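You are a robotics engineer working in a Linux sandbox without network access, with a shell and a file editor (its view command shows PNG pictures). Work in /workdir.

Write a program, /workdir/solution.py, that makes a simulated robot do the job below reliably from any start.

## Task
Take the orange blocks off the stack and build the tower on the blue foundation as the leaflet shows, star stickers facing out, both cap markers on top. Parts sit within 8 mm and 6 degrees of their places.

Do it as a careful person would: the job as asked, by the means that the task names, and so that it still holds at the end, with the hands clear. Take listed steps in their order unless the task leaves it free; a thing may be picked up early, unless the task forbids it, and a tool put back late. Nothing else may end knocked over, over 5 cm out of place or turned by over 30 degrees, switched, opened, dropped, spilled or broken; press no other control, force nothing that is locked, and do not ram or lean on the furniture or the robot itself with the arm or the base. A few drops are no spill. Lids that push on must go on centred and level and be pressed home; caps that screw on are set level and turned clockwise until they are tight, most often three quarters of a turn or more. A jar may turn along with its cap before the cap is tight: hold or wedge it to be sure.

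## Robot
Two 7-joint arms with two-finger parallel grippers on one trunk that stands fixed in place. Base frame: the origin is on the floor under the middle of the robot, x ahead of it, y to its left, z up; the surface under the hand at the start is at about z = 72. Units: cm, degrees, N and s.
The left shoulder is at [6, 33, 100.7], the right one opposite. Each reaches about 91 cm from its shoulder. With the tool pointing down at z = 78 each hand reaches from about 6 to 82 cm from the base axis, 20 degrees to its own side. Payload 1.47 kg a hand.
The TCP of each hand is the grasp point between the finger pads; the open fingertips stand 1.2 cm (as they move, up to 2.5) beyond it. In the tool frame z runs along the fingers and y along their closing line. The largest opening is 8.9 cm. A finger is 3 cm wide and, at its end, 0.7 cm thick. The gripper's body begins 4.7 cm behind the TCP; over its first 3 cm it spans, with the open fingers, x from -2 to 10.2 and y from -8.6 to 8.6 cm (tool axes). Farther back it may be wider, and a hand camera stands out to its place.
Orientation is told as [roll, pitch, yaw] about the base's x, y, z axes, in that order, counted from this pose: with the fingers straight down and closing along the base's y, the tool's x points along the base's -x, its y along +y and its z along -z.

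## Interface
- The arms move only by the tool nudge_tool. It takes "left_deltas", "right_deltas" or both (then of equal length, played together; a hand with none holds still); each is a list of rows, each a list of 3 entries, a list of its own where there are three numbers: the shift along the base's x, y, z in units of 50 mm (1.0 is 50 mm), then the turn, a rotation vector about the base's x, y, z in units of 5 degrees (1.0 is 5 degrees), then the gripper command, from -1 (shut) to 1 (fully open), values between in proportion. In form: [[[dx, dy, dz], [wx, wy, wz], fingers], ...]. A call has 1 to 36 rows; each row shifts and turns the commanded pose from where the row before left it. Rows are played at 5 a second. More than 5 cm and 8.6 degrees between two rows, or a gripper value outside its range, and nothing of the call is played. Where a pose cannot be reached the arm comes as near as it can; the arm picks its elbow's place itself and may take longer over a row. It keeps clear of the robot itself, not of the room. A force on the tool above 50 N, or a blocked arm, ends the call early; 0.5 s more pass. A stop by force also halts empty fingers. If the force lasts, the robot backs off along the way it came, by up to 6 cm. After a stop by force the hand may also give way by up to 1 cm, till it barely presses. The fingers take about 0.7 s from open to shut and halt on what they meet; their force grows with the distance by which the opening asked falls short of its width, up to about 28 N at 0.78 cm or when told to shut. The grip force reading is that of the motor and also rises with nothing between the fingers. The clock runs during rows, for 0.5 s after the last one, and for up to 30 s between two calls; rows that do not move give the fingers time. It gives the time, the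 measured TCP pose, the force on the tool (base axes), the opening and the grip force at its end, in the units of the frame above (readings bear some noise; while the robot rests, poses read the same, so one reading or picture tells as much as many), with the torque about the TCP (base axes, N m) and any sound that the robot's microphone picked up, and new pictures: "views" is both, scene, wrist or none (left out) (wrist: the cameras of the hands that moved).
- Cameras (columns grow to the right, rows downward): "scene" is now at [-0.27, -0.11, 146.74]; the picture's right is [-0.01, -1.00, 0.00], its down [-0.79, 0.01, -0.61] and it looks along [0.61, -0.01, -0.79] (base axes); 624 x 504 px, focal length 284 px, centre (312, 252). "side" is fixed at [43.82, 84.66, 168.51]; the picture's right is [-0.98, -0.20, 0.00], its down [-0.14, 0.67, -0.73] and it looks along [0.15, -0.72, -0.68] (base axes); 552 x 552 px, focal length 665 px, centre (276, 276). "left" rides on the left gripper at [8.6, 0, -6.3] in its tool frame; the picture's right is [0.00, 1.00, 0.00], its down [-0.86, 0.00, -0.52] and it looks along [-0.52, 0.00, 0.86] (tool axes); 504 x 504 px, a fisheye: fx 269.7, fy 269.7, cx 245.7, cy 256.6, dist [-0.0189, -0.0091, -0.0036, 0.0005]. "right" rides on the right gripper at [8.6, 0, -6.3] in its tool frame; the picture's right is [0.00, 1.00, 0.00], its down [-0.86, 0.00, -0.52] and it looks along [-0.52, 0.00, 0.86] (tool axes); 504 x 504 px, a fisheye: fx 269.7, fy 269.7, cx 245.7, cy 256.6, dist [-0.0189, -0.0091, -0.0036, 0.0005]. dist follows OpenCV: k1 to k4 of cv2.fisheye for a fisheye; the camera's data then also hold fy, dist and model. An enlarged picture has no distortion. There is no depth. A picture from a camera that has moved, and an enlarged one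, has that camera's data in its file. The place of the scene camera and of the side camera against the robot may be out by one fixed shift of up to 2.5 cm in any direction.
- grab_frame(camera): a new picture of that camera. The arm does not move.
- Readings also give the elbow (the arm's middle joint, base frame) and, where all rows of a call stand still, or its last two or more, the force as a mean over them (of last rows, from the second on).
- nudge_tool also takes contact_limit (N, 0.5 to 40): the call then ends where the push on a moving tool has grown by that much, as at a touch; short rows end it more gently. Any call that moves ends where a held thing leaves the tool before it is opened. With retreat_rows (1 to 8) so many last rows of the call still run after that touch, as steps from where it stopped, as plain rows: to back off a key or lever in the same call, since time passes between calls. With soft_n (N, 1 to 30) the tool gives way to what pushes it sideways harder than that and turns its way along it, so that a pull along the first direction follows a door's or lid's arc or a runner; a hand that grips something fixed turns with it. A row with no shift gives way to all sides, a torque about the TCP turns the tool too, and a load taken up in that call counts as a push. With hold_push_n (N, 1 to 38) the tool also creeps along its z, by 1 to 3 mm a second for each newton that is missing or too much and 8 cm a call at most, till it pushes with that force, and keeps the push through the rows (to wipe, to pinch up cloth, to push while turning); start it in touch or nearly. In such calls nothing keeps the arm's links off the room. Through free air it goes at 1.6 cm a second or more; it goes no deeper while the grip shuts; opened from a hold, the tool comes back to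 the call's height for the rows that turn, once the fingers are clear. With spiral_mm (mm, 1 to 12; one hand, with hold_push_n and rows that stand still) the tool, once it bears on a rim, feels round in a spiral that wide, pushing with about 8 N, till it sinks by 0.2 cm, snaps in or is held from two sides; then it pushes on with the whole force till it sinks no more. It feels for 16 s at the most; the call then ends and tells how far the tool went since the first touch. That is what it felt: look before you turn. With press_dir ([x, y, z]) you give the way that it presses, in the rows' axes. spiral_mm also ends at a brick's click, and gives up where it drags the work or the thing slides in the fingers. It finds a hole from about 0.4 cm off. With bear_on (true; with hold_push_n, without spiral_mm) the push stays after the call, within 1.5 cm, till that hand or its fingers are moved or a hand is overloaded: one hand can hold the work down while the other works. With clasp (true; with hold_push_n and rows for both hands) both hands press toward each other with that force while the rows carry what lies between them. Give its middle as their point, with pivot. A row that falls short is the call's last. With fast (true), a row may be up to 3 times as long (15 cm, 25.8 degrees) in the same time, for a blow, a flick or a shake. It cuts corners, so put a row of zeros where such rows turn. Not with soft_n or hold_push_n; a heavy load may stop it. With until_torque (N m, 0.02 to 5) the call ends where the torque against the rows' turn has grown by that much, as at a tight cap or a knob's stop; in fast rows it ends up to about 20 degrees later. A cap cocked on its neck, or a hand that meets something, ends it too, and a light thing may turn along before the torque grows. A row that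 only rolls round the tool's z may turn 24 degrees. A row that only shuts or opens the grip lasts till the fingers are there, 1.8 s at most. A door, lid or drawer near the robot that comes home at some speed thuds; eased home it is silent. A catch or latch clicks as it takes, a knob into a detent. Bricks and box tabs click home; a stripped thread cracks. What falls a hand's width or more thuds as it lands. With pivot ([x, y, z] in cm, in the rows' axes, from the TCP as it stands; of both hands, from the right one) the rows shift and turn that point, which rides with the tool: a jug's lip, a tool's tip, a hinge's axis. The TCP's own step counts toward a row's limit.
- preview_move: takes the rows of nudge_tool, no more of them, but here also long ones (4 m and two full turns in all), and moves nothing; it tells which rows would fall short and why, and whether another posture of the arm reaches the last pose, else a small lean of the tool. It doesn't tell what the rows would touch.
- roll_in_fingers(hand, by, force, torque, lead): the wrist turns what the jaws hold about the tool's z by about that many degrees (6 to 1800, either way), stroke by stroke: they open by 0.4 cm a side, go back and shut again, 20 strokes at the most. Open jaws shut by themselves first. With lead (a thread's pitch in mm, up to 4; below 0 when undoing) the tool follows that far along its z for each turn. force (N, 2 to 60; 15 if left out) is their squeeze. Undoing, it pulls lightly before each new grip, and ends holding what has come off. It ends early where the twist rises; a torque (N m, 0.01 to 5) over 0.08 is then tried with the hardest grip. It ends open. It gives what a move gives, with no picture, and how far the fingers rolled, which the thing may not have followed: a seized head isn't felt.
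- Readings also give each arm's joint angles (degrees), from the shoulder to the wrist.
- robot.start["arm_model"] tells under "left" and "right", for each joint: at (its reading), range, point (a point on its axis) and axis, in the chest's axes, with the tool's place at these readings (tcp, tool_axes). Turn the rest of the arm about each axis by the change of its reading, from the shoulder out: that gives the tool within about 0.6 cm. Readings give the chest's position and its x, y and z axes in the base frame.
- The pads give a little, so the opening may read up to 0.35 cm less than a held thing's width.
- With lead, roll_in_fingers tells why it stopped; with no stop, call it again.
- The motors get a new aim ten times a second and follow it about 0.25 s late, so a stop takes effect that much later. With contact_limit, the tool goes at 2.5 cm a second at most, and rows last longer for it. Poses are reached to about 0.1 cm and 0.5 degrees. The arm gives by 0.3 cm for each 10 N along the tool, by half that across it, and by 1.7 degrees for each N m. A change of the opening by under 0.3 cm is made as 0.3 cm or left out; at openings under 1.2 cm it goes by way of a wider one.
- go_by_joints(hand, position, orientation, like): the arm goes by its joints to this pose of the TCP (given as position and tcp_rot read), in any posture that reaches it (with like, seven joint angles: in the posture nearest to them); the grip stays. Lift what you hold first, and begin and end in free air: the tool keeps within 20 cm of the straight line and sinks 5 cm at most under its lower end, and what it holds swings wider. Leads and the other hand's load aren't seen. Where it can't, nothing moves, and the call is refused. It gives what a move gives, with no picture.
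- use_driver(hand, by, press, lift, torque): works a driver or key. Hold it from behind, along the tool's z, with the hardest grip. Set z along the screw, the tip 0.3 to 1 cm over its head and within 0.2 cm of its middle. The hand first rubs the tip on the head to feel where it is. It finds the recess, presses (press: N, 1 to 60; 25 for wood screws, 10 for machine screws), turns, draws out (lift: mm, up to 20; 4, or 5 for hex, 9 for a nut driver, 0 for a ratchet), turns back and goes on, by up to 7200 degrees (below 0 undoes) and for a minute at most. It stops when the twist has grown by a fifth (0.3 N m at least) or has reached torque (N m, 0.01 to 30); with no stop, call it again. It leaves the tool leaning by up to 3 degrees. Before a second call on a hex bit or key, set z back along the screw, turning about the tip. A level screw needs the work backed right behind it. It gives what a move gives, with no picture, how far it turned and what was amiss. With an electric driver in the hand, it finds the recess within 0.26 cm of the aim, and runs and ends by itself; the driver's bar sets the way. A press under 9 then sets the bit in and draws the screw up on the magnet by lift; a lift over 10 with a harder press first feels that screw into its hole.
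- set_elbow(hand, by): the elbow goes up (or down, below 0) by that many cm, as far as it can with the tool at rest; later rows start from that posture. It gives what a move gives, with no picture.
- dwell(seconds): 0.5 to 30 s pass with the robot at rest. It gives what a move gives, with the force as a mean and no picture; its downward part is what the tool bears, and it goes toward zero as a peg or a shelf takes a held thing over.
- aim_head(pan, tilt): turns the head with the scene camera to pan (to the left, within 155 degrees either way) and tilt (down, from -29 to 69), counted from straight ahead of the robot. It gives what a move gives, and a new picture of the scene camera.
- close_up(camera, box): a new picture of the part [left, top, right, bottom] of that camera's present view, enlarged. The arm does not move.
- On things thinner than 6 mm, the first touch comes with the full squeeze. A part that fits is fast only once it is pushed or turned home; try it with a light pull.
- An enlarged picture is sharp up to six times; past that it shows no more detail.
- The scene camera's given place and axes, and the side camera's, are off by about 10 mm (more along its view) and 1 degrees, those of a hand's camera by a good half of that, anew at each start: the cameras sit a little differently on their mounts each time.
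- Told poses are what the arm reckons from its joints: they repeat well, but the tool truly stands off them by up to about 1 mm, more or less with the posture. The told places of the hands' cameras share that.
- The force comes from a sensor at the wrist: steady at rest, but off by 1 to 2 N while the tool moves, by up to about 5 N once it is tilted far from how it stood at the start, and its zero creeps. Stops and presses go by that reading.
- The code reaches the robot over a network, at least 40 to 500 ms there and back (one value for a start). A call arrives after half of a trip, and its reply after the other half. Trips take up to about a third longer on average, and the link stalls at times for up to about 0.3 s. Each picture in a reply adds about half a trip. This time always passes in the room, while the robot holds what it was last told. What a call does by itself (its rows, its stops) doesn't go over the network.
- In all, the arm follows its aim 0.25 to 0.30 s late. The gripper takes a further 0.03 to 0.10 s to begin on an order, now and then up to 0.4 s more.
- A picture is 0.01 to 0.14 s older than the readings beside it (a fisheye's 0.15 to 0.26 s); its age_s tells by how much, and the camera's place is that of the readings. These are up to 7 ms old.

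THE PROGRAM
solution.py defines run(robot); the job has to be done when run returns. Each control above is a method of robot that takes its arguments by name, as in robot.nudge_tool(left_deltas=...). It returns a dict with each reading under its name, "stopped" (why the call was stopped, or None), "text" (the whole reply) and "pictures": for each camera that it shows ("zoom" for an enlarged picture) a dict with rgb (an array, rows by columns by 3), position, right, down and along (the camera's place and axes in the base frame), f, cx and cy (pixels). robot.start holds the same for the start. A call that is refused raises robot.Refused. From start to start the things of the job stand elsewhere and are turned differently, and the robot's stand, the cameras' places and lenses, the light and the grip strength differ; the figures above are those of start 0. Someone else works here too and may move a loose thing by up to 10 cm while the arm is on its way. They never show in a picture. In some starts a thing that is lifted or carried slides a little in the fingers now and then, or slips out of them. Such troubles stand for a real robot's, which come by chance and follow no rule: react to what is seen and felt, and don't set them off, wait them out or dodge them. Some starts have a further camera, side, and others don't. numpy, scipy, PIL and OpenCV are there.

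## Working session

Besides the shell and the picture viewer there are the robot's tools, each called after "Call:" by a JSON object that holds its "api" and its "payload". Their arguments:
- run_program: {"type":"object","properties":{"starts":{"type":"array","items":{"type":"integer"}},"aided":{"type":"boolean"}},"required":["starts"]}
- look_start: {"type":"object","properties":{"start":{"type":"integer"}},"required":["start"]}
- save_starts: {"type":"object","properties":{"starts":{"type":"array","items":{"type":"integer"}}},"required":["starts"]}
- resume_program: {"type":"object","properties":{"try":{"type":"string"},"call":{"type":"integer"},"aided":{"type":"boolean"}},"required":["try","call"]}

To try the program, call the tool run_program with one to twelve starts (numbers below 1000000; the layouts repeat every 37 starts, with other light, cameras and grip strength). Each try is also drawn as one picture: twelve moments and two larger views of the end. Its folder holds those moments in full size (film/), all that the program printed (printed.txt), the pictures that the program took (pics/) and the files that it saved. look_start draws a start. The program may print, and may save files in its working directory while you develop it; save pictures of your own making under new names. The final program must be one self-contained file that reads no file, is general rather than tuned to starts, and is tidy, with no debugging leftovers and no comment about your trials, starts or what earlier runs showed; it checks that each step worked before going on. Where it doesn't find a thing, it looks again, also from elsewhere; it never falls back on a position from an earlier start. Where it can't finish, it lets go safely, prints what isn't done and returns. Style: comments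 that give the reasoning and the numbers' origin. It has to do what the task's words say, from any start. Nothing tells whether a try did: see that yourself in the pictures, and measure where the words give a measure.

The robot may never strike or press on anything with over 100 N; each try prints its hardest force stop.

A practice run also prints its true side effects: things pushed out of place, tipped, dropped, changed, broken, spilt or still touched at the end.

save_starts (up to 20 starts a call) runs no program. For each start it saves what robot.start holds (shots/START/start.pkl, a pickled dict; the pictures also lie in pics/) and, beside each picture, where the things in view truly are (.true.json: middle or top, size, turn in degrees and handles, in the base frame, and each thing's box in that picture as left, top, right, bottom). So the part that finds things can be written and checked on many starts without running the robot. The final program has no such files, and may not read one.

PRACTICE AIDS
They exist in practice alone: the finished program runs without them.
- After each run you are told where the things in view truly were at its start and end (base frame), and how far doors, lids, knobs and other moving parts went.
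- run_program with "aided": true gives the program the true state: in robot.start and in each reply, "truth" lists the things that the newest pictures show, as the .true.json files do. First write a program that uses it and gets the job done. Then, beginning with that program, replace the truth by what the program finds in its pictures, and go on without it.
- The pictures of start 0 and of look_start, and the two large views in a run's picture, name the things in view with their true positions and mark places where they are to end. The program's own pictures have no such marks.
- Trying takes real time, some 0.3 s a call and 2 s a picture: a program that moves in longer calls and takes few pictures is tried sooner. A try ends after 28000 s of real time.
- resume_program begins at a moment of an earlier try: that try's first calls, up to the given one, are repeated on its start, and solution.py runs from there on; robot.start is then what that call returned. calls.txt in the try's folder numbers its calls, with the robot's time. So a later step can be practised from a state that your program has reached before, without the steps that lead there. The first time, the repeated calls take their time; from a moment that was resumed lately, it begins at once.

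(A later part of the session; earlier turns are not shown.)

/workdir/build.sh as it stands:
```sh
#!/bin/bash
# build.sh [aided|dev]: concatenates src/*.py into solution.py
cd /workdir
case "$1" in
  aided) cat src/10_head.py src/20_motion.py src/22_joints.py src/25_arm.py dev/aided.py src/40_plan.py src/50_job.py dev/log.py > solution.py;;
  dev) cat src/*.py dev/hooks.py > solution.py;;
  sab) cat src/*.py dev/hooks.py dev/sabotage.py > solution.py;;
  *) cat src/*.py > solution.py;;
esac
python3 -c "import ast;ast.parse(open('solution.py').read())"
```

```bash
cd /workdir && cat src/30_view.py src/32_fit.py
```

```text
# ---------------------------------------------------------------- pictures

# What a pixel shows. PALE is a dull orange, as under a highlight; BLIND is the robot itself or the lens's rim.
OTHER, ORANGE, BLUE, PURPLE, RED, DARK, PALE, BLIND = range(8)
COLOUR = {'block': ORANGE, 'cap': PURPLE, 'foundation': BLUE, 'stack': RED, 'leaflet': OTHER}


def classify(rgb):
    """The colour class of each pixel. Wood has the blocks' hue but at most two thirds of their saturation."""
    hue, saturation, value = cv2.split(cv2.cvtColor(cv2.blur(rgb, (3, 3)), cv2.COLOR_RGB2HSV))
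    vivid = saturation > 0.93 - (value - 40) * 0.0018         # a dark pixel needs more, as wood too is richer in the shade
    return np.select([(hue > 195) & (hue < 242) & (saturation > 0.35) & (value > 24),
                      (hue >= 240) & (hue < 348) & (saturation * value > 7.5) & (value > 16),      # pale where it shines
                      value < 32,
                      (hue > 17) & (hue < 45) & vivid,
                      ((hue <= 17) | (hue > 345)) & (saturation > 0.45),
                      (hue > 17) & (hue < 28) & (saturation > 0.3) & (value > 150)],
                     [BLUE, PURPLE, DARK, ORANGE, RED, PALE], OTHER).astype(np.uint8)


def hand_boxes(gap):
    """Boxes round the fingers, their links, the gripper's body and the wrist, in the tool frame."""
    spans = [((-2.4, 2.4), (-5.4, 5.4), (-12, -4.3)), ((-5.5, 10.5), (-5, 5), (-30, -9))]
    for side in (-1, 1):
        spans += [((-1.8, 1.8), side * (gap / 2 + np.array([-0.2, 1.6])), (-3.5, fingertip(gap) + 0.3)),
                  ((-1.8, 1.8), side * (gap / 2 + np.array([-0.6, 3.4])), (-7, -2.0))]
    spans = np.array(spans)
    return spans.mean(2), abs(np.diff(spans)[..., 0]) / 2


def enter(T, boxes, origin, rays):
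    """How far each ray goes till it enters one of the boxes (middles, half sizes) at pose T; infinite if it misses."""
    middles, halves = boxes
    origin, rays = (origin - T[:3, 3]) @ T[:3, :3], np.float32(rays @ T[:3, :3])
    line, size = middles[0] - origin, np.linalg.norm(abs(middles - middles[0]) + halves, axis=1).max()
    toward = np.maximum(rays @ line, 0) ** 2 > line @ line - size ** 2
    aimed = rays[toward, None] + np.float32(1e-9)
    middle, half = np.float32(middles - origin) / aimed, np.float32(halves) / abs(aimed)
    near, far = (middle - half).max(2), (middle + half).min(2)
    distance = np.full(len(rays), np.inf)
    distance[toward] = np.where((near < far) & (near > 0), near, np.inf).min(1)
    return distance


def cast(parts, origin, rays):
    """How far each ray goes till it meets one of the parts, and that part's colour."""
    distances = np.array([np.full(len(rays), np.inf)] + [enter(part.T, part.boxes(), origin, rays) for part in parts])
    return distances.min(0), np.array([OTHER] + [COLOUR[part.kind] for part in parts])[distances.argmin(0)]


class Camera:
    """A hand's fisheye camera: its lens, and how it sits on its mount."""

    def __init__(self, picture):
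        self.focal, self.centre = np.float32([picture['f'], picture['fy']]), np.float32([picture['cx'], picture['cy']])
        self.angles = np.linspace(0, 1.4, 200)                # radians off the axis ...
        self.radii = self.angles * np.polyval([*picture['dist'][::-1], 1], self.angles ** 2)     # ... and in the picture
        self.size = picture['rgb'].shape[1::-1]
        # Maps of a whole picture are worked out for every other row and column only.
        self.coarse = self.rays(grid(*(np.arange(0.5, n, 2) for n in self.size[::-1]))[:, ::-1])
        self.mount = np.eye(4)       # from the told place to the true one

    def rays(self, pixels):
        flat = (pixels - self.centre) / self.focal
        radius = np.linalg.norm(flat, axis=-1, keepdims=True) + 1e-9
        angle = np.interp(radius, self.radii, self.angles)
        return np.concatenate([flat / radius * np.sin(angle), np.cos(angle)], -1)

    def pixels(self, points):
        aside = np.hypot(points[..., 0], points[..., 1]) + 1e-9
        radius = np.interp(np.arctan2(aside, points[..., 2]), self.angles, self.radii)
        return points[..., :2] * (radius / aside)[..., None] * self.focal + self.centre

    def filled(self, values):
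        """A map of the whole picture from values for the coarse rays."""
        return cv2.resize(np.float32(values).reshape(self.size[1] // 2, -1), self.size, interpolation=cv2.INTER_NEAREST)

    def index(self, pixels):
        """Rows and columns of pixels; those off the picture become its blind corner."""
        columns, rows = np.moveaxis(np.int32(pixels + 0.5), -1, 0)
        inside = (columns > 0) & (rows > 0) & (columns < self.size[0]) & (rows < self.size[1])
        return rows * inside, columns * inside


class View:
    """One picture of a hand camera, with the camera's pose (x right, y down, z along its view)."""
    FIELD = np.radians(62)           # the lens's black rim begins this far off its axis

    def __init__(self, picture, camera, arm, other):
        self.camera = camera
        self.slack = 0.06            # the cm and degrees by which an arm may stand off its told pose
        axes = Rotation.from_matrix(np.transpose([picture[axis] for axis in ('right', 'down', 'along')]))
        self.T = pose(axes.as_matrix(), picture['position']) @ camera.mount
        self.rgb = np.float32(picture['rgb'])
        self.smooth = cv2.GaussianBlur(self.rgb, (0, 0), 0.9)
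        self.grain = np.median(np.linalg.norm(np.diff(self.smooth, axis=0), axis=2))      # the slope on a plain surface
        self.classes = classify(self.rgb)
        links, radii = other.reach.joints.balls(other.angles)
        hidden = camera.coarse[:, 2] < np.cos(self.FIELD)
        for T, boxes in ((arm.T, hand_boxes(arm.gap)), (other.T, hand_boxes(other.gap)),
                         (np.eye(4), (links, np.outer(radii, [0.8] * 3)))):
            hidden |= np.isfinite(enter(T, boxes, self.T[:3, 3], camera.coarse @ self.T[:3, :3].T))
        self.classes[camera.filled(hidden) > 0] = BLIND

    def project(self, points):
        return self.camera.pixels((points - self.T[:3, 3]) @ self.T[:3, :3])

    def classes_at(self, pixels):
        return self.classes[self.camera.index(pixels)]

    def render(self, parts):
        """Maps of the distance and the colour of the part that each pixel should show."""
        return map(self.camera.filled, cast(parts, self.T[:3, 3], self.camera.coarse @ self.T[:3, :3].T))


# ---------------------------------------------------------------- fitting the known shapes to pictures

STICKER_END, STICKER_WRAP = 1.2, 1.75    # the sticker stops this short of a block's ends, and laps over its top
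STUD_TOP = 4.85
SHADING = 0.3                            # the trust in an edge that shows by its shading alone
EDGE = np.dtype([('point', float, 3), ('along', float, 3), ('faces', float, (2, 3)), ('radius', float),
                 ('colour', int), ('trust', float), ('tag', int)])


def box_edges(middle, half, radius, corner, colour, trust, tag=0):
    """Points 1 cm apart on a box's edges, up to its round corners. Each lies on the axis of the edge's rounding."""
    rows = []
    for axis, signs in itertools.product(range(3), grid([-1, 1], [-1, 1])):
        along, faces = np.eye(3)[axis], np.delete(np.eye(3), axis, 0) * signs[:, None]
        reach = max(half[axis] - corner, 0)
        rows += [(middle + faces.sum(0) * (np.array(half) - radius) + along * s, along, faces, radius, colour, trust, tag + (2 if axis == 2 else int(faces[1, 2] < 0)))
                 for s in np.linspace(-reach, reach, int(2 * reach) + 2)]
    return np.array(rows, EDGE)


def upper(edges):
    return edges[edges['faces'][:, 1, 2] > 0]


def drawn(edges):
    """The edges round a box's top as lines on its surface, which show from any side."""
    lines = upper(edges)
    lines['faces'][:, 1] = lines['faces'][:, 0]
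    return lines


def edges_of(kind, starred):
    half, colour = np.array(BODY[kind]) / 2, COLOUR[kind]
    middle = half * (0, 0, 1)
    if kind in ('block', 'cap'):
        edges = box_edges(middle, half, 0.4 if kind == 'block' else 0.6, 0.9, colour, 1.0)
    else:                            # a plate's sides are black, so its colour ends all round its top
        edges = drawn(box_edges(middle, half - (0.08, 0.08, 0), 0.0, 2.0, colour, 1.0))
    if kind == 'cap':                # its mouth shows only as a shadow's edge
        mouth = box_edges(middle, half - (CAP_WALL, CAP_WALL, 0), 0.0, 0.7, OTHER, 1.0, 30)
        edges = np.concatenate([edges, drawn(mouth)])
    if kind in ('block', 'cap'):     # so do the sockets, once a part has fallen over
        socket = np.array([SOCKET, SOCKET, 0]) / 2
        edges = np.concatenate([edges] + [drawn(box_edges(hole, socket, 0.0, 1.0, OTHER, 1.0, 40))
                                          for hole in Part(kind, None).sockets()])
    if starred:                      # on the sticker's side the orange ends where the sticker laps over the top
        lap = drawn(box_edges(middle, half - (STICKER_END, STICKER_WRAP, 0), 0.0, 0.5, colour, 0.7, 20))
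        edges = np.concatenate([edges[(edges['faces'][:, :, 1] >= 0).all(1) | (edges['radius'] == 0)], lap[lap['faces'][:, 0, 1] < 0]])
    stud = np.array([STUD_TOP, STUD_TOP, STUD_HEIGHT]) / 2
    return np.concatenate([edges] + [upper(box_edges(foot + stud * (0, 0, 1), stud, 0.4, 1.1, colour, 0.7, 10))
                                     for foot in Part(kind, None).studs()])


EDGES = {(kind, starred): edges_of(kind, starred) for kind in BODY for starred in (False, True)}
MARK = np.dtype([('point', float, 3), ('radius', float), ('normal', float, 3), ('pixel_size', float), ('trust', float), ('hoped', float),
                 ('tag', int), ('pixel', float, 2), ('alike', bool), ('offset', float), ('peak', float)])


def outline(view, part, parts):
    """The edges of a part that show in a view: each with its pixel, its outward way there, and what lies behind it."""
    edges = EDGES[part.kind, part.starred]
    origin = apply(inverse(part.T), [view.T[:3, 3]])[0]
    out = np.cross(edges['along'], edges['point'] - origin)
    out /= np.linalg.norm(out, axis=1, keepdims=True) + 1e-9
    facing = np.einsum('nk,nfk->nf', out, edges['faces'])
    out *= np.sign(facing.sum(1, keepdims=True))
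    points = apply(part.T, edges['point'] + out * edges['radius'][:, None])
    pixels = view.project(points)
    height = (origin[2] - edges['point'][:, 2]) * np.where(edges['point'][:, 2] > 0, 1, -1)     # over a line's face
    shown = (facing.prod(1) > 0) & ((edges['radius'] > 0) | (height > 1))
    shown &= view.classes_at(pixels) != BLIND
    edges, points, pixels, out = edges[shown], points[shown], pixels[shown], out[shown] @ part.T[:3, :3].T
    rays = points + 0.35 * out - view.T[:3, 3]                # rays that pass just outside the edges
    distance = np.linalg.norm(rays, axis=1)
    reached, behind = cast(parts, view.T[:3, 3], rays / distance[:, None])
    tangent = view.project(points + 0.05 * edges['along'] @ part.T[:3, :3].T) - pixels
    across = tangent[:, ::-1] * (1, -1) / (np.linalg.norm(tangent, axis=1, keepdims=True) + 1e-9)
    across *= np.sign(np.sum(across * (view.project(points + 0.05 * out) - pixels), 1, keepdims=True))
    alike = np.where(edges['radius'] > 0, behind == edges['colour'], edges['colour'] == OTHER)
    shown = (reached > distance - 1.0) & ~(alike & (edges['faces'][:, 1, 2] < 0))     # a joint between layers hardly shows
    return edges[shown], pixels[shown], across[shown], distance[shown], alike[shown]


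def measure(view, part, parts, reach):
    """Looks for a part's edges in a view, within reach (cm) of where they should be.

    An edge is the steepest change of colour where the part's colour ends. Before something of the same colour
    only the shading changes, which is trusted less. Each find is a plane through the camera that touches the edge.
    """
    edges, pixels, across, distance, alike = outline(view, part, parts)
    if not len(edges):
        return np.zeros(0, MARK)
    pixel_size = distance / view.camera.focal[0]
    step = np.maximum(reach / pixel_size / 10, 0.7)
    steps = np.arange(-15, 16)
    line = pixels[:, None] + (step[:, None] * steps)[..., None] * across[:, None]
    classes = view.classes_at(line)
    profile = cv2.remap(view.smooth, np.float32(line), None, cv2.INTER_LINEAR)
    slope = np.linalg.norm(np.gradient(profile, axis=1), axis=2)
    own = classes == edges['colour'][:, None]
    foreign = ~own & (classes != BLIND) & ((classes != PALE) | (edges['colour'][:, None] != ORANGE))
    side = np.array([0, 1, 1, 1, 0, 0, 0, 0, 0, 0, 0]) / 3
    ends = ndimage.correlate1d(1.0 * own, side, 1) * ndimage.correlate1d(1.0 * foreign, side[::-1], 1) > 0.6
    trust = np.where(ends & ~alike[:, None], 1, SHADING)
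    peaks = (slope == ndimage.maximum_filter1d(slope, 3, 1)) & (slope > (1 + 2 * view.grain) * np.sqrt(step[:, None])) & (abs(steps) <= 10)
    peaks &= ~ndimage.maximum_filter1d(classes == BLIND, 5, 1)
    strength = peaks * np.sqrt(slope) * trust * (1 - 0.005 * steps ** 2)
    best = np.clip(strength.argmax(1), 1, len(steps) - 2)
    before, peak, after = np.take_along_axis(slope, best[:, None] + (-1, 0, 1), 1).T
    offset = step * (steps[best] + np.clip((before - after) / (2 * (before - 2 * peak + after) - 1e-6), -0.5, 0.5))
    found = pixels + offset[:, None] * across
    rays = view.camera.rays(found)
    normal = np.cross(rays, edges['along'] @ part.T[:3, :3].T @ view.T[:3, :3])
    normal *= np.sign(np.sum(normal * (view.camera.rays(found + across) - rays), 1, keepdims=True))
    marks = np.zeros(len(edges), MARK)
    marks['point'], marks['radius'], marks['pixel_size'] = edges['point'], edges['radius'], pixel_size
    marks['normal'] = normal / (np.linalg.norm(normal, axis=1, keepdims=True) + 1e-9)
    marks['hoped'] = edges['trust'] * np.where(alike, SHADING, 1)
    marks['trust'] = edges['trust'] * (trust * peaks)[np.arange(len(best)), best]
    marks['tag'], marks['pixel'], marks['alike'], marks['offset'], marks['peak'] = edges['tag'], found, alike, offset, peak
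    return marks


def misses(view, part, marks):
    """By how much (cm) the part stands out beyond each found edge, and the edge's point and normal in the room."""
    points, normals = apply(part.T, marks['point']), marks['normal'] @ view.T[:3, :3].T
    return np.sum((points - view.T[:3, 3]) * normals, 1) + marks['radius'], points, normals


class Freedom:
    """Leave for some parts or views to move, by about these cm and degrees along and about the axes of a frame.

    Without a frame each moves in its own, as all views of one camera do when it sits off on its mount.
    """

    def __init__(self, things, spread, frame=None):
        self.things, self.spread, self.frame = things, np.array(spread, float), frame
        self.amount = np.zeros(6)    # in units of the spread

    def motion(self):
        change = self.amount * self.spread
        return pose(turn(change[3:]), change[:3])

    def effect(self, thing):
        """The shift and turn about the room's origin that one unit of each amount gives the thing."""
        frame = thing.T if self.frame is None else self.frame
        axes = frame[:3, :3]
        effect = np.block([[axes, np.cross(frame[:3, 3], axes.T).T], [np.zeros((3, 3)), axes]])
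        return effect * self.spread * np.repeat([1, np.pi / 180], 3)


def adjust(pairs, parts, freedoms, reaches):
    """Uses the freedoms to lay the fitted parts' edges on those in the views, looking less far round each time."""
    first = {thing: thing.T for freedom in freedoms for thing in freedom.things}
    for reach in reaches:
        found = [(view, part, measure(view, part, parts, reach)) for view, part in pairs]
        for _ in range(3):
            effects = {thing: np.hstack([freedom.effect(thing) if thing in freedom.things else np.zeros((6, 6))
                                         for freedom in freedoms]) for thing in {*itertools.chain(*pairs)}}
            matrix, pull = np.eye(6 * len(freedoms)), -np.concatenate([freedom.amount for freedom in freedoms])
            for view, part, marks in found:
                miss, points, normals = misses(view, part, marks)
                # Neighbouring finds err together, so each counts as if it were good to a pixel and a millimetre only.
                noise = marks['pixel_size'] + 0.1
                weight = (marks['trust'] / noise) ** 2 / (1 + (miss / (marks['pixel_size'] + reach / 5)) ** 2) ** 2
                slopes, effect = np.c_[normals, np.cross(points, normals)], effects[part] - effects[view]
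                matrix += effect.T @ (slopes.T * weight @ slopes) @ effect
                pull -= effect.T @ (slopes.T @ (weight * miss))
            for freedom, change in zip(freedoms, np.linalg.solve(matrix, pull).reshape(-1, 6)):
                freedom.amount += change
            for thing, T in first.items():
                for freedom in freedoms:
                    if thing in freedom.things:
                        frame = T if freedom.frame is None else freedom.frame
                        T = frame @ freedom.motion() @ inverse(frame) @ T
                thing.T = T
    return found


def agreement(found, parts):
    """The share of these parts' edges that were found where they now lie, and how much edge was looked for."""
    got = hoped = 0.0
    for view, part, marks in found:
        if part in parts:
            got += marks['trust'] @ (abs(misses(view, part, marks)[0]) < 0.12 + marks['pixel_size'])
            hoped += marks['hoped'].sum()
    return got / (hoped + 1e-9), hoped
```

```bash
cd /workdir && cat src/34_search.py src/36_eyes.py
```

```text
# ---------------------------------------------------------------- finding a thing that may be anywhere

# The leaflet's coloured pictures: colour, middle (to the left and up the page) and half size.
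PRINT = ((BLUE, 15.1, 19.3, 2.8, 0.8), (ORANGE, 4.9, 20.2, 3.2, 1.0), (ORANGE, -5.8, 21.1, 2.8, 0.9),
         (ORANGE, -15.3, 20.6, 3.0, 1.0), (ORANGE, 14.9, 8.6, 1.2, 0.9), (ORANGE, -5.4, 5.8, 3.0, 1.6),
         (ORANGE, -15.5, 6.5, 3.5, 1.5))
PATCH = np.dtype([('point', np.float32, 3), ('area', np.float32, 3), ('colour', int)])    # area: along the normal


def surface(parts, spacing):
    """Small coloured patches all over the outside of some parts, in the frame of the first."""
    if parts[0].kind == 'leaflet':
        page = upright(-LEAFLET[0] / 2, 0, 0) @ pose(turn([0, LEAFLET_LEAN, 0]))
        return np.array([(apply(page, [(0, y + u * wide, up + v * high)])[0], -page[:3, 0] * wide * high / 2, colour)
                         for colour, y, up, wide, high in PRINT for u, v in grid([-0.9, -0.3, 0.3, 0.9], [-0.7, 0.7])], PATCH)
    rows, frames = [], [inverse(parts[0].T) @ part.T for part in parts]
    for part, T in zip(parts, frames):
        for (number, (middle, half)), axis, sign in itertools.product(enumerate(zip(*part.boxes())), range(3), (-1, 1)):
            if number or part.kind in GRIPS or (axis, sign) == (2, 1):       # a plate's sides are black
                normal = sign * np.eye(3)[axis]
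                counts = np.where(normal, 1, np.ceil(2 * half / spacing)).astype(int)
                points = middle + half * (normal + grid(*[(np.arange(n) + 0.5) * 2 / n - 1 for n in counts]))
                sticker = part.starred & (points[:, 1] < STICKER_WRAP - BODY['block'][1] / 2) & (normal[2] >= 0) & \
                    (abs(points[:, 0]) < BODY['block'][0] / 2 - STICKER_END)
                area = T[:3, :3] @ normal * np.prod(np.delete(2 * half / counts, axis))
                rows += [(point, area, colour) for point, colour in zip(apply(T, points), np.where(sticker, DARK, COLOUR[part.kind]))]
    patches = np.array(rows, PATCH)
    outside = patches['point'] + 0.5 * patches['area'] / np.linalg.norm(patches['area'], axis=1, keepdims=True)
    for part, T in zip(parts, frames):
        middles, halves = part.boxes()
        free = ~(abs(apply(inverse(T), outside)[:, None] - middles) < halves + 0.2).all(2).any(1)
        patches, outside = patches[free], outside[free]
    return patches


class Evidence:
    """What some views show beyond the parts that are already accounted for."""
    # Classes that tell neither for nor against a colour: deep shade, highlights, and the red plate's glow.
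    SILENT = {ORANGE: (RED, PALE), BLUE: (DARK, ORANGE), PURPLE: (DARK, RED), RED: (ORANGE, PALE), DARK: (OTHER, RED)}

    def __init__(self, views, parts, hit=1.0, miss=1.0, blur=9, rim=1):
        self.views, self.parts, self.depths, self.gains = views, parts, [], []
        for view in views:
            depth, known = view.render(parts)
            leaflet = np.isfinite(depth) & (known == COLOUR['leaflet'])      # its print has all the colours
            gain = np.zeros((*depth.shape, BLIND), np.float32)
            for colour, silent in self.SILENT.items():
                explained = cv2.dilate(np.uint8((known == colour) | leaflet), np.ones((3, 3))) > 0
                wrong = cv2.erode(np.uint8(~np.isin(view.classes, (colour, *silent))), np.ones((rim, rim)))
                gain[..., colour] = hit * ((view.classes == colour) & ~explained) - miss * wrong
            self.depths.append(np.where(view.classes == BLIND, 0, depth))
            self.gains.append(cv2.blur(gain, (blur, blur)))

    def weigh(self, patches, poses):
        """For a shape at each of the poses: pixels that it would explain less those against it, and all that it fills."""
        gain, filled = np.zeros((2, len(poses)))
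        for view, depth, gains in zip(self.views, self.depths, self.gains):
            for some in np.array_split(np.arange(len(poses)), len(poses) * len(patches) // 100000 + 1):
                seen = np.float32(inverse(view.T) @ poses[some])
                points = apply(seen, patches['point'])
                facing = -np.einsum('hnk,hnk->hn', points, patches['area'] @ seen[:, :3, :3].swapaxes(1, 2))
                which, patch = np.nonzero(facing > 0)
                points = points[which, patch]
                distance = np.sqrt(np.einsum('nk,nk->n', points, points))
                rows, columns = view.camera.index(view.camera.pixels(points))
                # A very near patch fills many pixels but is judged by one, so it counts as if it were 35 cm away.
                area = facing[which, patch] / distance * view.camera.focal.prod() / np.maximum(distance, 35) ** 2
                area *= distance < depth[rows, columns] + 0.5
                gain[some] += np.bincount(which, area * gains[rows, columns, patches['colour'][patch]], len(some))
                filled[some] += np.bincount(which, area, len(some))
        return gain, filled

    def overlap(self, part, poses):
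        """How deep the part's body would lie in the table or in other parts at each of the poses, on average."""
        middle, half = (box[0] for box in part.boxes())
        points = np.float32(apply(poses, middle + half * grid(*[np.linspace(-0.95, 0.95, n) for n in (6, 4, 4)])))
        depth = np.maximum(TABLE - points[..., 2], 0)
        for other in self.parts:
            middle, half = (np.float32(box[0]) for box in other.boxes())
            near = np.linalg.norm(poses[:, :3, 3] - other.T[:3, 3], axis=1) < 45
            inside = half - abs(apply(np.float32(inverse(other.T)), points[near]) - middle)
            depth[near] = np.maximum(depth[near], inside.min(2))
        return depth.mean(1)

    def merit(self, group, spacing):
        """A function that rates poses for a group of parts."""
        patches = surface(group, spacing)

        def rate(poses):
            gain, filled = self.weigh(patches, poses)
            return gain - filled * self.overlap(group[0], poses)
        return rate


def scattered(poses, centre, spread, random):
    """The poses, each shifted and turned about its own centre point by about these cm and degrees in the room's axes."""
    noise = random.normal(size=(len(poses), 6)) * spread
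    out = np.array(poses)
    middle = apply(out, [centre])[:, 0]
    out[:, :3, :3] = turn(noise[:, 3:]) @ out[:, :3, :3]
    out[:, :3, 3] = middle + noise[:, :3] - out[:, :3, :3] @ centre
    return out


def evolve(merit, seeds, centre, spread, random):
    """The best pose near the seeds: the best few are varied again and again, each time a little less."""
    poses, merits = seeds, merit(seeds)
    for scale in np.geomspace(1, 0.06, 12):
        best = np.argsort(-merits)[:30]
        new = scattered(np.repeat(poses[best], 10, 0), centre, scale * np.array(spread), random)
        poses, merits = np.concatenate([poses[best], new]), np.r_[merits[best], merit(new)]
    return poses[merits.argmax()]


# ---------------------------------------------------------------- keeping track of the things

# How far off a pose may be before a fit, in cm and degrees along and about the thing's axes.
FLAT = (1, 1, 0, 0, 0, 2)                        # a thing that stands on the table ...
STILL = (0.15, 0.15, 0, 0, 0, 0.4)               # ... and has not moved since it was last measured
LOOSE = (0.6, 0.6, 0.6, 4, 4, 4)                 # a part that lies anyhow
PLAY = (0.15, 0.15, 0, 0, 0, 0.5)                # a part on studs
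GRIPPED = (0.2, 0.05, 0.1, 0.3, 0.3, 0.3)        # a part between the pads, in the tool's axes ...
SLID = (0, 0, 0.8, 0, 0, 0)                      # ... and as it slides down under its weight
MOUNT = (0.7, 0.7, 0.7, 0.5, 0.5, 0.5)           # a camera on its mount, as the task gives it
WIDE, NARROW = (2.0, 1.2, 0.7, 0.5), (1.5, 0.9, 0.55, 0.4)     # how far edges are looked for, round by round
SEARCHED = ((20, -90), (105, 90))                # x and y of all that the arms could reach, and some more


def full_stack():
    """The stack as it comes: six blocks, the starred ones at its side, and four more on top."""
    plate = Part('stack', np.eye(4))
    return [plate] + [Part('block', upright(x * PITCH, y * PITCH, PLATE + layer * LAYER), y < 0, plate)
                      for layer in (0, 1) for x in (-1, 1) for y in (-1, 0, 1)[layer:]]


class Eyes:
    """Keeps the world in step with what the hand cameras show."""

    def __init__(self, robot, world, arms):
        self.robot, self.world, self.arms = robot, world, arms
        self.cameras, self.calibrated = {}, False
        self.random = np.random.default_rng(0)

    def look(self, arm):
        picture = self.robot.grab_frame(camera=arm.hand)['pictures'][arm.hand]
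        if arm.hand not in self.cameras:
            self.cameras[arm.hand] = Camera(picture)
        return View(picture, self.cameras[arm.hand], arm, self.arms[other_hand(arm.hand)])

    def loads(self):
        return {arm.load: arm.T for arm in self.arms.values()}

    def anywhere(self, count, turns=180):
        """Random upright poses all over the table."""
        poses = np.tile(np.eye(4), (count, 1, 1))
        poses[:, :3, :3] = turn(np.outer(self.random.uniform(-turns, turns, count), (0, 0, 1)))
        poses[:, :2, 3], poses[:, 2, 3] = self.random.uniform(*SEARCHED, (count, 2)), TABLE
        return poses

    def locate(self, views, group, seeds, miss=1.0):
        """The upright pose near the seeds that suits a group's colours best, and the share of it that shows there."""
        evidence = Evidence(views, [part for part in self.world.parts if part not in group], miss=miss)
        spacing = 3 if group[0].kind == 'cap' else 5.2
        T = evolve(evidence.merit(group, spacing), seeds, np.zeros(3), (3, 3, 0, 0, 0, 12), self.random)
        gain, filled = evidence.weigh(surface(group, spacing), T[None])
        return T, gain[0] / (filled[0] + 300)

    def fit(self, views, bases, reaches, spread, extra=()):
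        """Fits the edges of some things and of all that stands on them. Returns the edges found."""
        parts, freedoms = [], [*extra] + [Freedom([view], [view.slack] * 6) for view in views]
        tools = self.loads()
        for base in bases:
            group = self.world.group(base)
            parts += group
            if base in tools:
                freedoms += [Freedom(group, GRIPPED, tools[base]), Freedom(group, SLID, np.eye(4))]
            else:
                freedoms += [Freedom(group, LOOSE if base.astray() else spread, base.T)]
                freedoms += [Freedom([part], PLAY) for part in group[1:]]
        return adjust(list(itertools.product(views, parts)), self.world.parts, freedoms, reaches)

    def doubts(self, views, parts):
        """For each part, the pixels where the views show another colour than its own, and all its pixels."""
        evidence = Evidence(views, self.world.parts, hit=0.0, blur=1, rim=5)       # colours mix where they meet
        gain, filled = np.hstack([evidence.weigh(surface([part], 1.5), part.T[None]) for part in parts])
        return -gain, filled + 100

    def unseen(self, views, found, parts):
        """Those of the parts whose edges or colours are not where they should be. Highlights upset a single view more."""
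        return [part for part, against, filled in zip(parts, *self.doubts(views, parts))
                for share, hoped in [agreement(found, [part])]
                if (share < 0.3 and hoped > 15) or against > filled * (0.1 if len(views) > 2 else 0.25)]

    def rate(self, views, found, base):
        """How well a fit of a thing explains the views.

        An edge that is found counts for it and one that is missed against it, also on the other parts, which
        the thing may hide. A hundred pixels of colour weigh as much as 1 cm of edge.
        """
        world, group = self.world, self.world.group(base)
        others = [part for part in world.parts if part not in group]
        rest = [(view, part, measure(view, part, world.parts, NARROW[-1]))
                for view in views for part in others if part.kind != 'leaflet']
        share, hoped = agreement(found + rest, world.parts)
        colour = Evidence(views, others).weigh(surface(group, 1.5), base.T[None])[0][0]
        return (share - 0.4) * hoped + colour / 100 - (0 if base in self.loads() else 10 * len(views) * world.unlikely(base))

    def choose(self, views, base, poses, rate=None):
        """Fits a thing from each of these poses and keeps the best fit. The first pose, where it was, is favoured."""
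        things, rate = self.world.parts + views, rate or self.rate
        before, trials = [thing.T for thing in things], []
        for T in poses:
            self.world.move(base, T)
            found = self.fit(views, [base], NARROW, FLAT if trials else STILL)
            after = [thing.T for thing in things]
            for view, old in zip(views, before[-len(views):]):
                view.T = old
            if not trials or not near(base.T, poses[0], 1.0, 3):
                merit = rate(views, found, base) if len(poses) > 1 else 0
                trials.append((merit + 2 * len(views) * (not trials), found, after))
            for thing, old in zip(things, before):
                thing.T = old
        _, found, after = max(trials, key=lambda trial: trial[0])
        for thing, new in zip(things, after):
            thing.T = new
        return found

    def follow(self, views, base):
        """Fits a thing where it was, or where someone has pushed it to, which is at most 10 cm away."""
        seeds = scattered([base.T] * 1500, np.zeros(3), (6, 6, 0, 0, 0, 15), self.random)
        T = self.locate(views, self.world.group(base), seeds)[0]
        if base.kind == 'cap':       # a quarter turn leaves it the same
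            T = upright(*T[:3, 3], yaw_of(base.T) + wrap(yaw_of(T) - yaw_of(base.T), 90))
        return self.choose(views, base, [base.T, T] if near(base.T, T, 13, 360) and not near(base.T, T, 1, 4) else [base.T])

    def shows(self, views, found, base):
        """Whether a plate and what stands on it show where they are held to be. Much of them may be hidden."""
        group = self.world.group(base)
        against, filled = self.doubts(views, group)
        return agreement(found, group)[0] > 0.3 and against.sum() < 0.15 * filled.sum()

    def confirm(self, views, part):
        """Measures a part's or a plate's pose from near by. Returns whether it shows."""
        base = part.plate or part
        seats = {other: inverse(base.T) @ other.T for other in self.world.group(base)[1:] if other is not part}
        found = self.follow(views, base)
        shows = (base.kind in GRIPS or self.shows(views, found, base)) and not (part.kind in GRIPS and self.unseen(views, found, [part]))
        for other, seat in seats.items():            # the others are seen too poorly from here to be corrected
            other.T = base.T @ seat
        return shows

    def check_grip(self, views, arm):
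        """Measures how the load sits in the fingers, where it may have slid down. Returns whether it shows there."""
        part = arm.load
        found = self.choose(views, part, [part.T, raised(part.T, -1.5)])
        shows = not self.unseen(views, found, [part])
        arm.held = inverse(arm.T) @ part.T if shows else arm.held
        return shows

    def discover(self, views):
        """Finds the kit, and by it how the cameras sit on their mounts. Returns the things that do not show."""
        world, missing = self.world, []
        world.parts = []
        for group in (full_stack(), [Part('foundation', np.eye(4))], [Part('cap', np.eye(4))], [Part('cap', np.eye(4))]):
            T, share = self.locate(views, group, self.anywhere(4000 if group[0].kind == 'cap' else 1500))
            world.parts += group
            world.move(group[0], T)
            missing += group[:1] if share < 0.25 else []
        bases = [part for part in world.parts if part.plate is None]
        world.stack, world.foundation = bases[:2]
        if missing:
            return missing
        if world.foundation.T[1, 0] > 0:             # its x is to run to the robot's right, as in the leaflet
            world.move(world.foundation, world.foundation.T @ upright(0, 0, 0, 180))
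        mounts = {camera: Freedom([view for view in views if view.camera is camera], MOUNT) for camera in self.cameras.values()}
        self.fit(views, bases, WIDE, FLAT, mounts.values())
        for camera, freedom in mounts.items():
            camera.mount = freedom.motion()
        self.calibrated = True
        # The leaflet faces the robot. Its print is small and blurred, so a miss on it counts for little.
        leaflet = Part('leaflet', np.eye(4))
        leaflet.T = self.locate(views, [leaflet], self.anywhere(30000, 40), 0.2)[0]
        world.parts.append(leaflet)
        return self.review(views)

    def turn_right(self, views, part):
        """Of the ways in which a part could fill the same place, keeps that whose studs and holes show best."""
        def rate(views, found, part):
            return len(views) * (200 * agreement(found, [part])[0] - 10 * self.world.unlikely(part))

        turns = list(turn(np.outer((0, 90, 180, 270), (1, 0, 0))))
        if part.kind == 'cap':
            turns += [turn([0, 90, 0]), turn([0, -90, 0])]
        elif part.starred:
            turns += [R @ turn([0, 0, 180]) for R in turns]
        centre = part.boxes()[0][0]
        return self.choose(views, part, [part.T @ pose(R, centre - R @ centre) for R in turns], rate)

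    def find(self, views, part):
        """Searches for a block or cap that may lie anyhow, ever farther from where it was. Returns whether it shows."""
        world, centre = self.world, part.boxes()[0][0]
        merit = Evidence(views, [other for other in world.parts if other is not part]).merit([part], 2.3)
        seats = np.array([plate.T @ T for plate, T in world.seats(part)])
        last, guesses = part.T, list(seats[np.argsort(-merit(seats))[:4]])
        for spread in (8, 15, 25, 45):
            seeds = scattered([last] * 4000, centre, (spread, spread, 0, 90, 90, 90), self.random)
            seeds[:, 2, 3] += self.random.uniform(TABLE + 4, max(last[2, 3] + 15, TABLE + 15), 4000) - apply(seeds, [centre])[:, 0, 2]
            guesses.append(evolve(merit, seeds, centre, (3, 3, 3, 20, 20, 20), self.random))
            found, guesses = self.choose(views, part, [part.T] + guesses), []
            if not world.seat_of(part):
                found = self.turn_right(views, part)
            if agreement(found, [part])[0] > 0.65 and not self.unseen(views, found, [part]):
                return True
        return not self.unseen(views, found, [part]) and world.unlikely(part) < 0.7

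    def recover(self, views, lost):
        """Puts parts back into the world where the views show them. Returns those that do not show."""
        world, missing = self.world, []
        world.parts = [part for part in world.parts if part not in lost]
        for part in sorted(lost, key=lambda part: (part.kind, not part.starred)):
            last = part.T
            part.plate, part.T = None, raised(last, 0.2)
            world.parts.append(part)
            if self.find(views, part):
                world.settle(part)
            else:
                part.T = last
                missing.append(world.parts.pop())
        return missing

    def review(self, views, doubtful=()):
        """Checks every thing against views of the whole table. Returns those that do not show anywhere."""
        world = self.world
        lost = [part for part in doubtful if part.kind in GRIPS]
        world.parts = [part for part in world.parts if part not in lost]
        bases = [part for part in world.parts if part.plate is None and part.kind != 'leaflet']
        for base in bases:
            self.follow(views, base)
        # A dropped part is looked for first, as it may hide others; what it has knocked over comes after.
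        missing = self.recover(views, lost)
        found = self.fit(views, [part for part in world.parts if part.plate is None and part.kind != 'leaflet'], NARROW[2:], STILL)
        for plate in (world.stack, world.foundation):
            if not self.shows(views, found, plate):
                missing.append(plate)
            elif world.unmoved(plate):               # the blocks hide most of it, so it is measured no better now
                plate.T = world.surveyed[plate]
            else:
                world.surveyed[plate] = plate.T
        return missing + self.recover(views, self.unseen(
            views, found, [part for part in world.parts if part.kind in GRIPS and not world.covered(part)]))
```

```bash
cd /workdir && export OMP_NUM_THREADS=1 && ./build.sh dev && (timeout 500 python3 offplan.py 5 14 25 > /tmp/op.txt 2>&1 & timeout 500 python3 mock0.py 5 > /tmp/mk.txt 2>&1; wait); tail -n 60 /tmp/op.txt | cut -c1-200; echo ----; tail -n 30 /tmp/mk.txt | cut -c1-200
```

```text
5  R50 L50 L30 L0 R40t16 L30 L60 L12 L60 L50 R40 R30  62.4s
14  R40 L40 L20 L0 L50t8 R30 L50 L12 L50 L40 R40 R20  72.2s
25  R50 L40 L20 L0 R50t8 L0 R50t4 L20 R40 L0> R50 R40 R40  65.7s
----
5 ['The tower stands as the leaflet shows.'] t 574 calls 217 looks 132
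```

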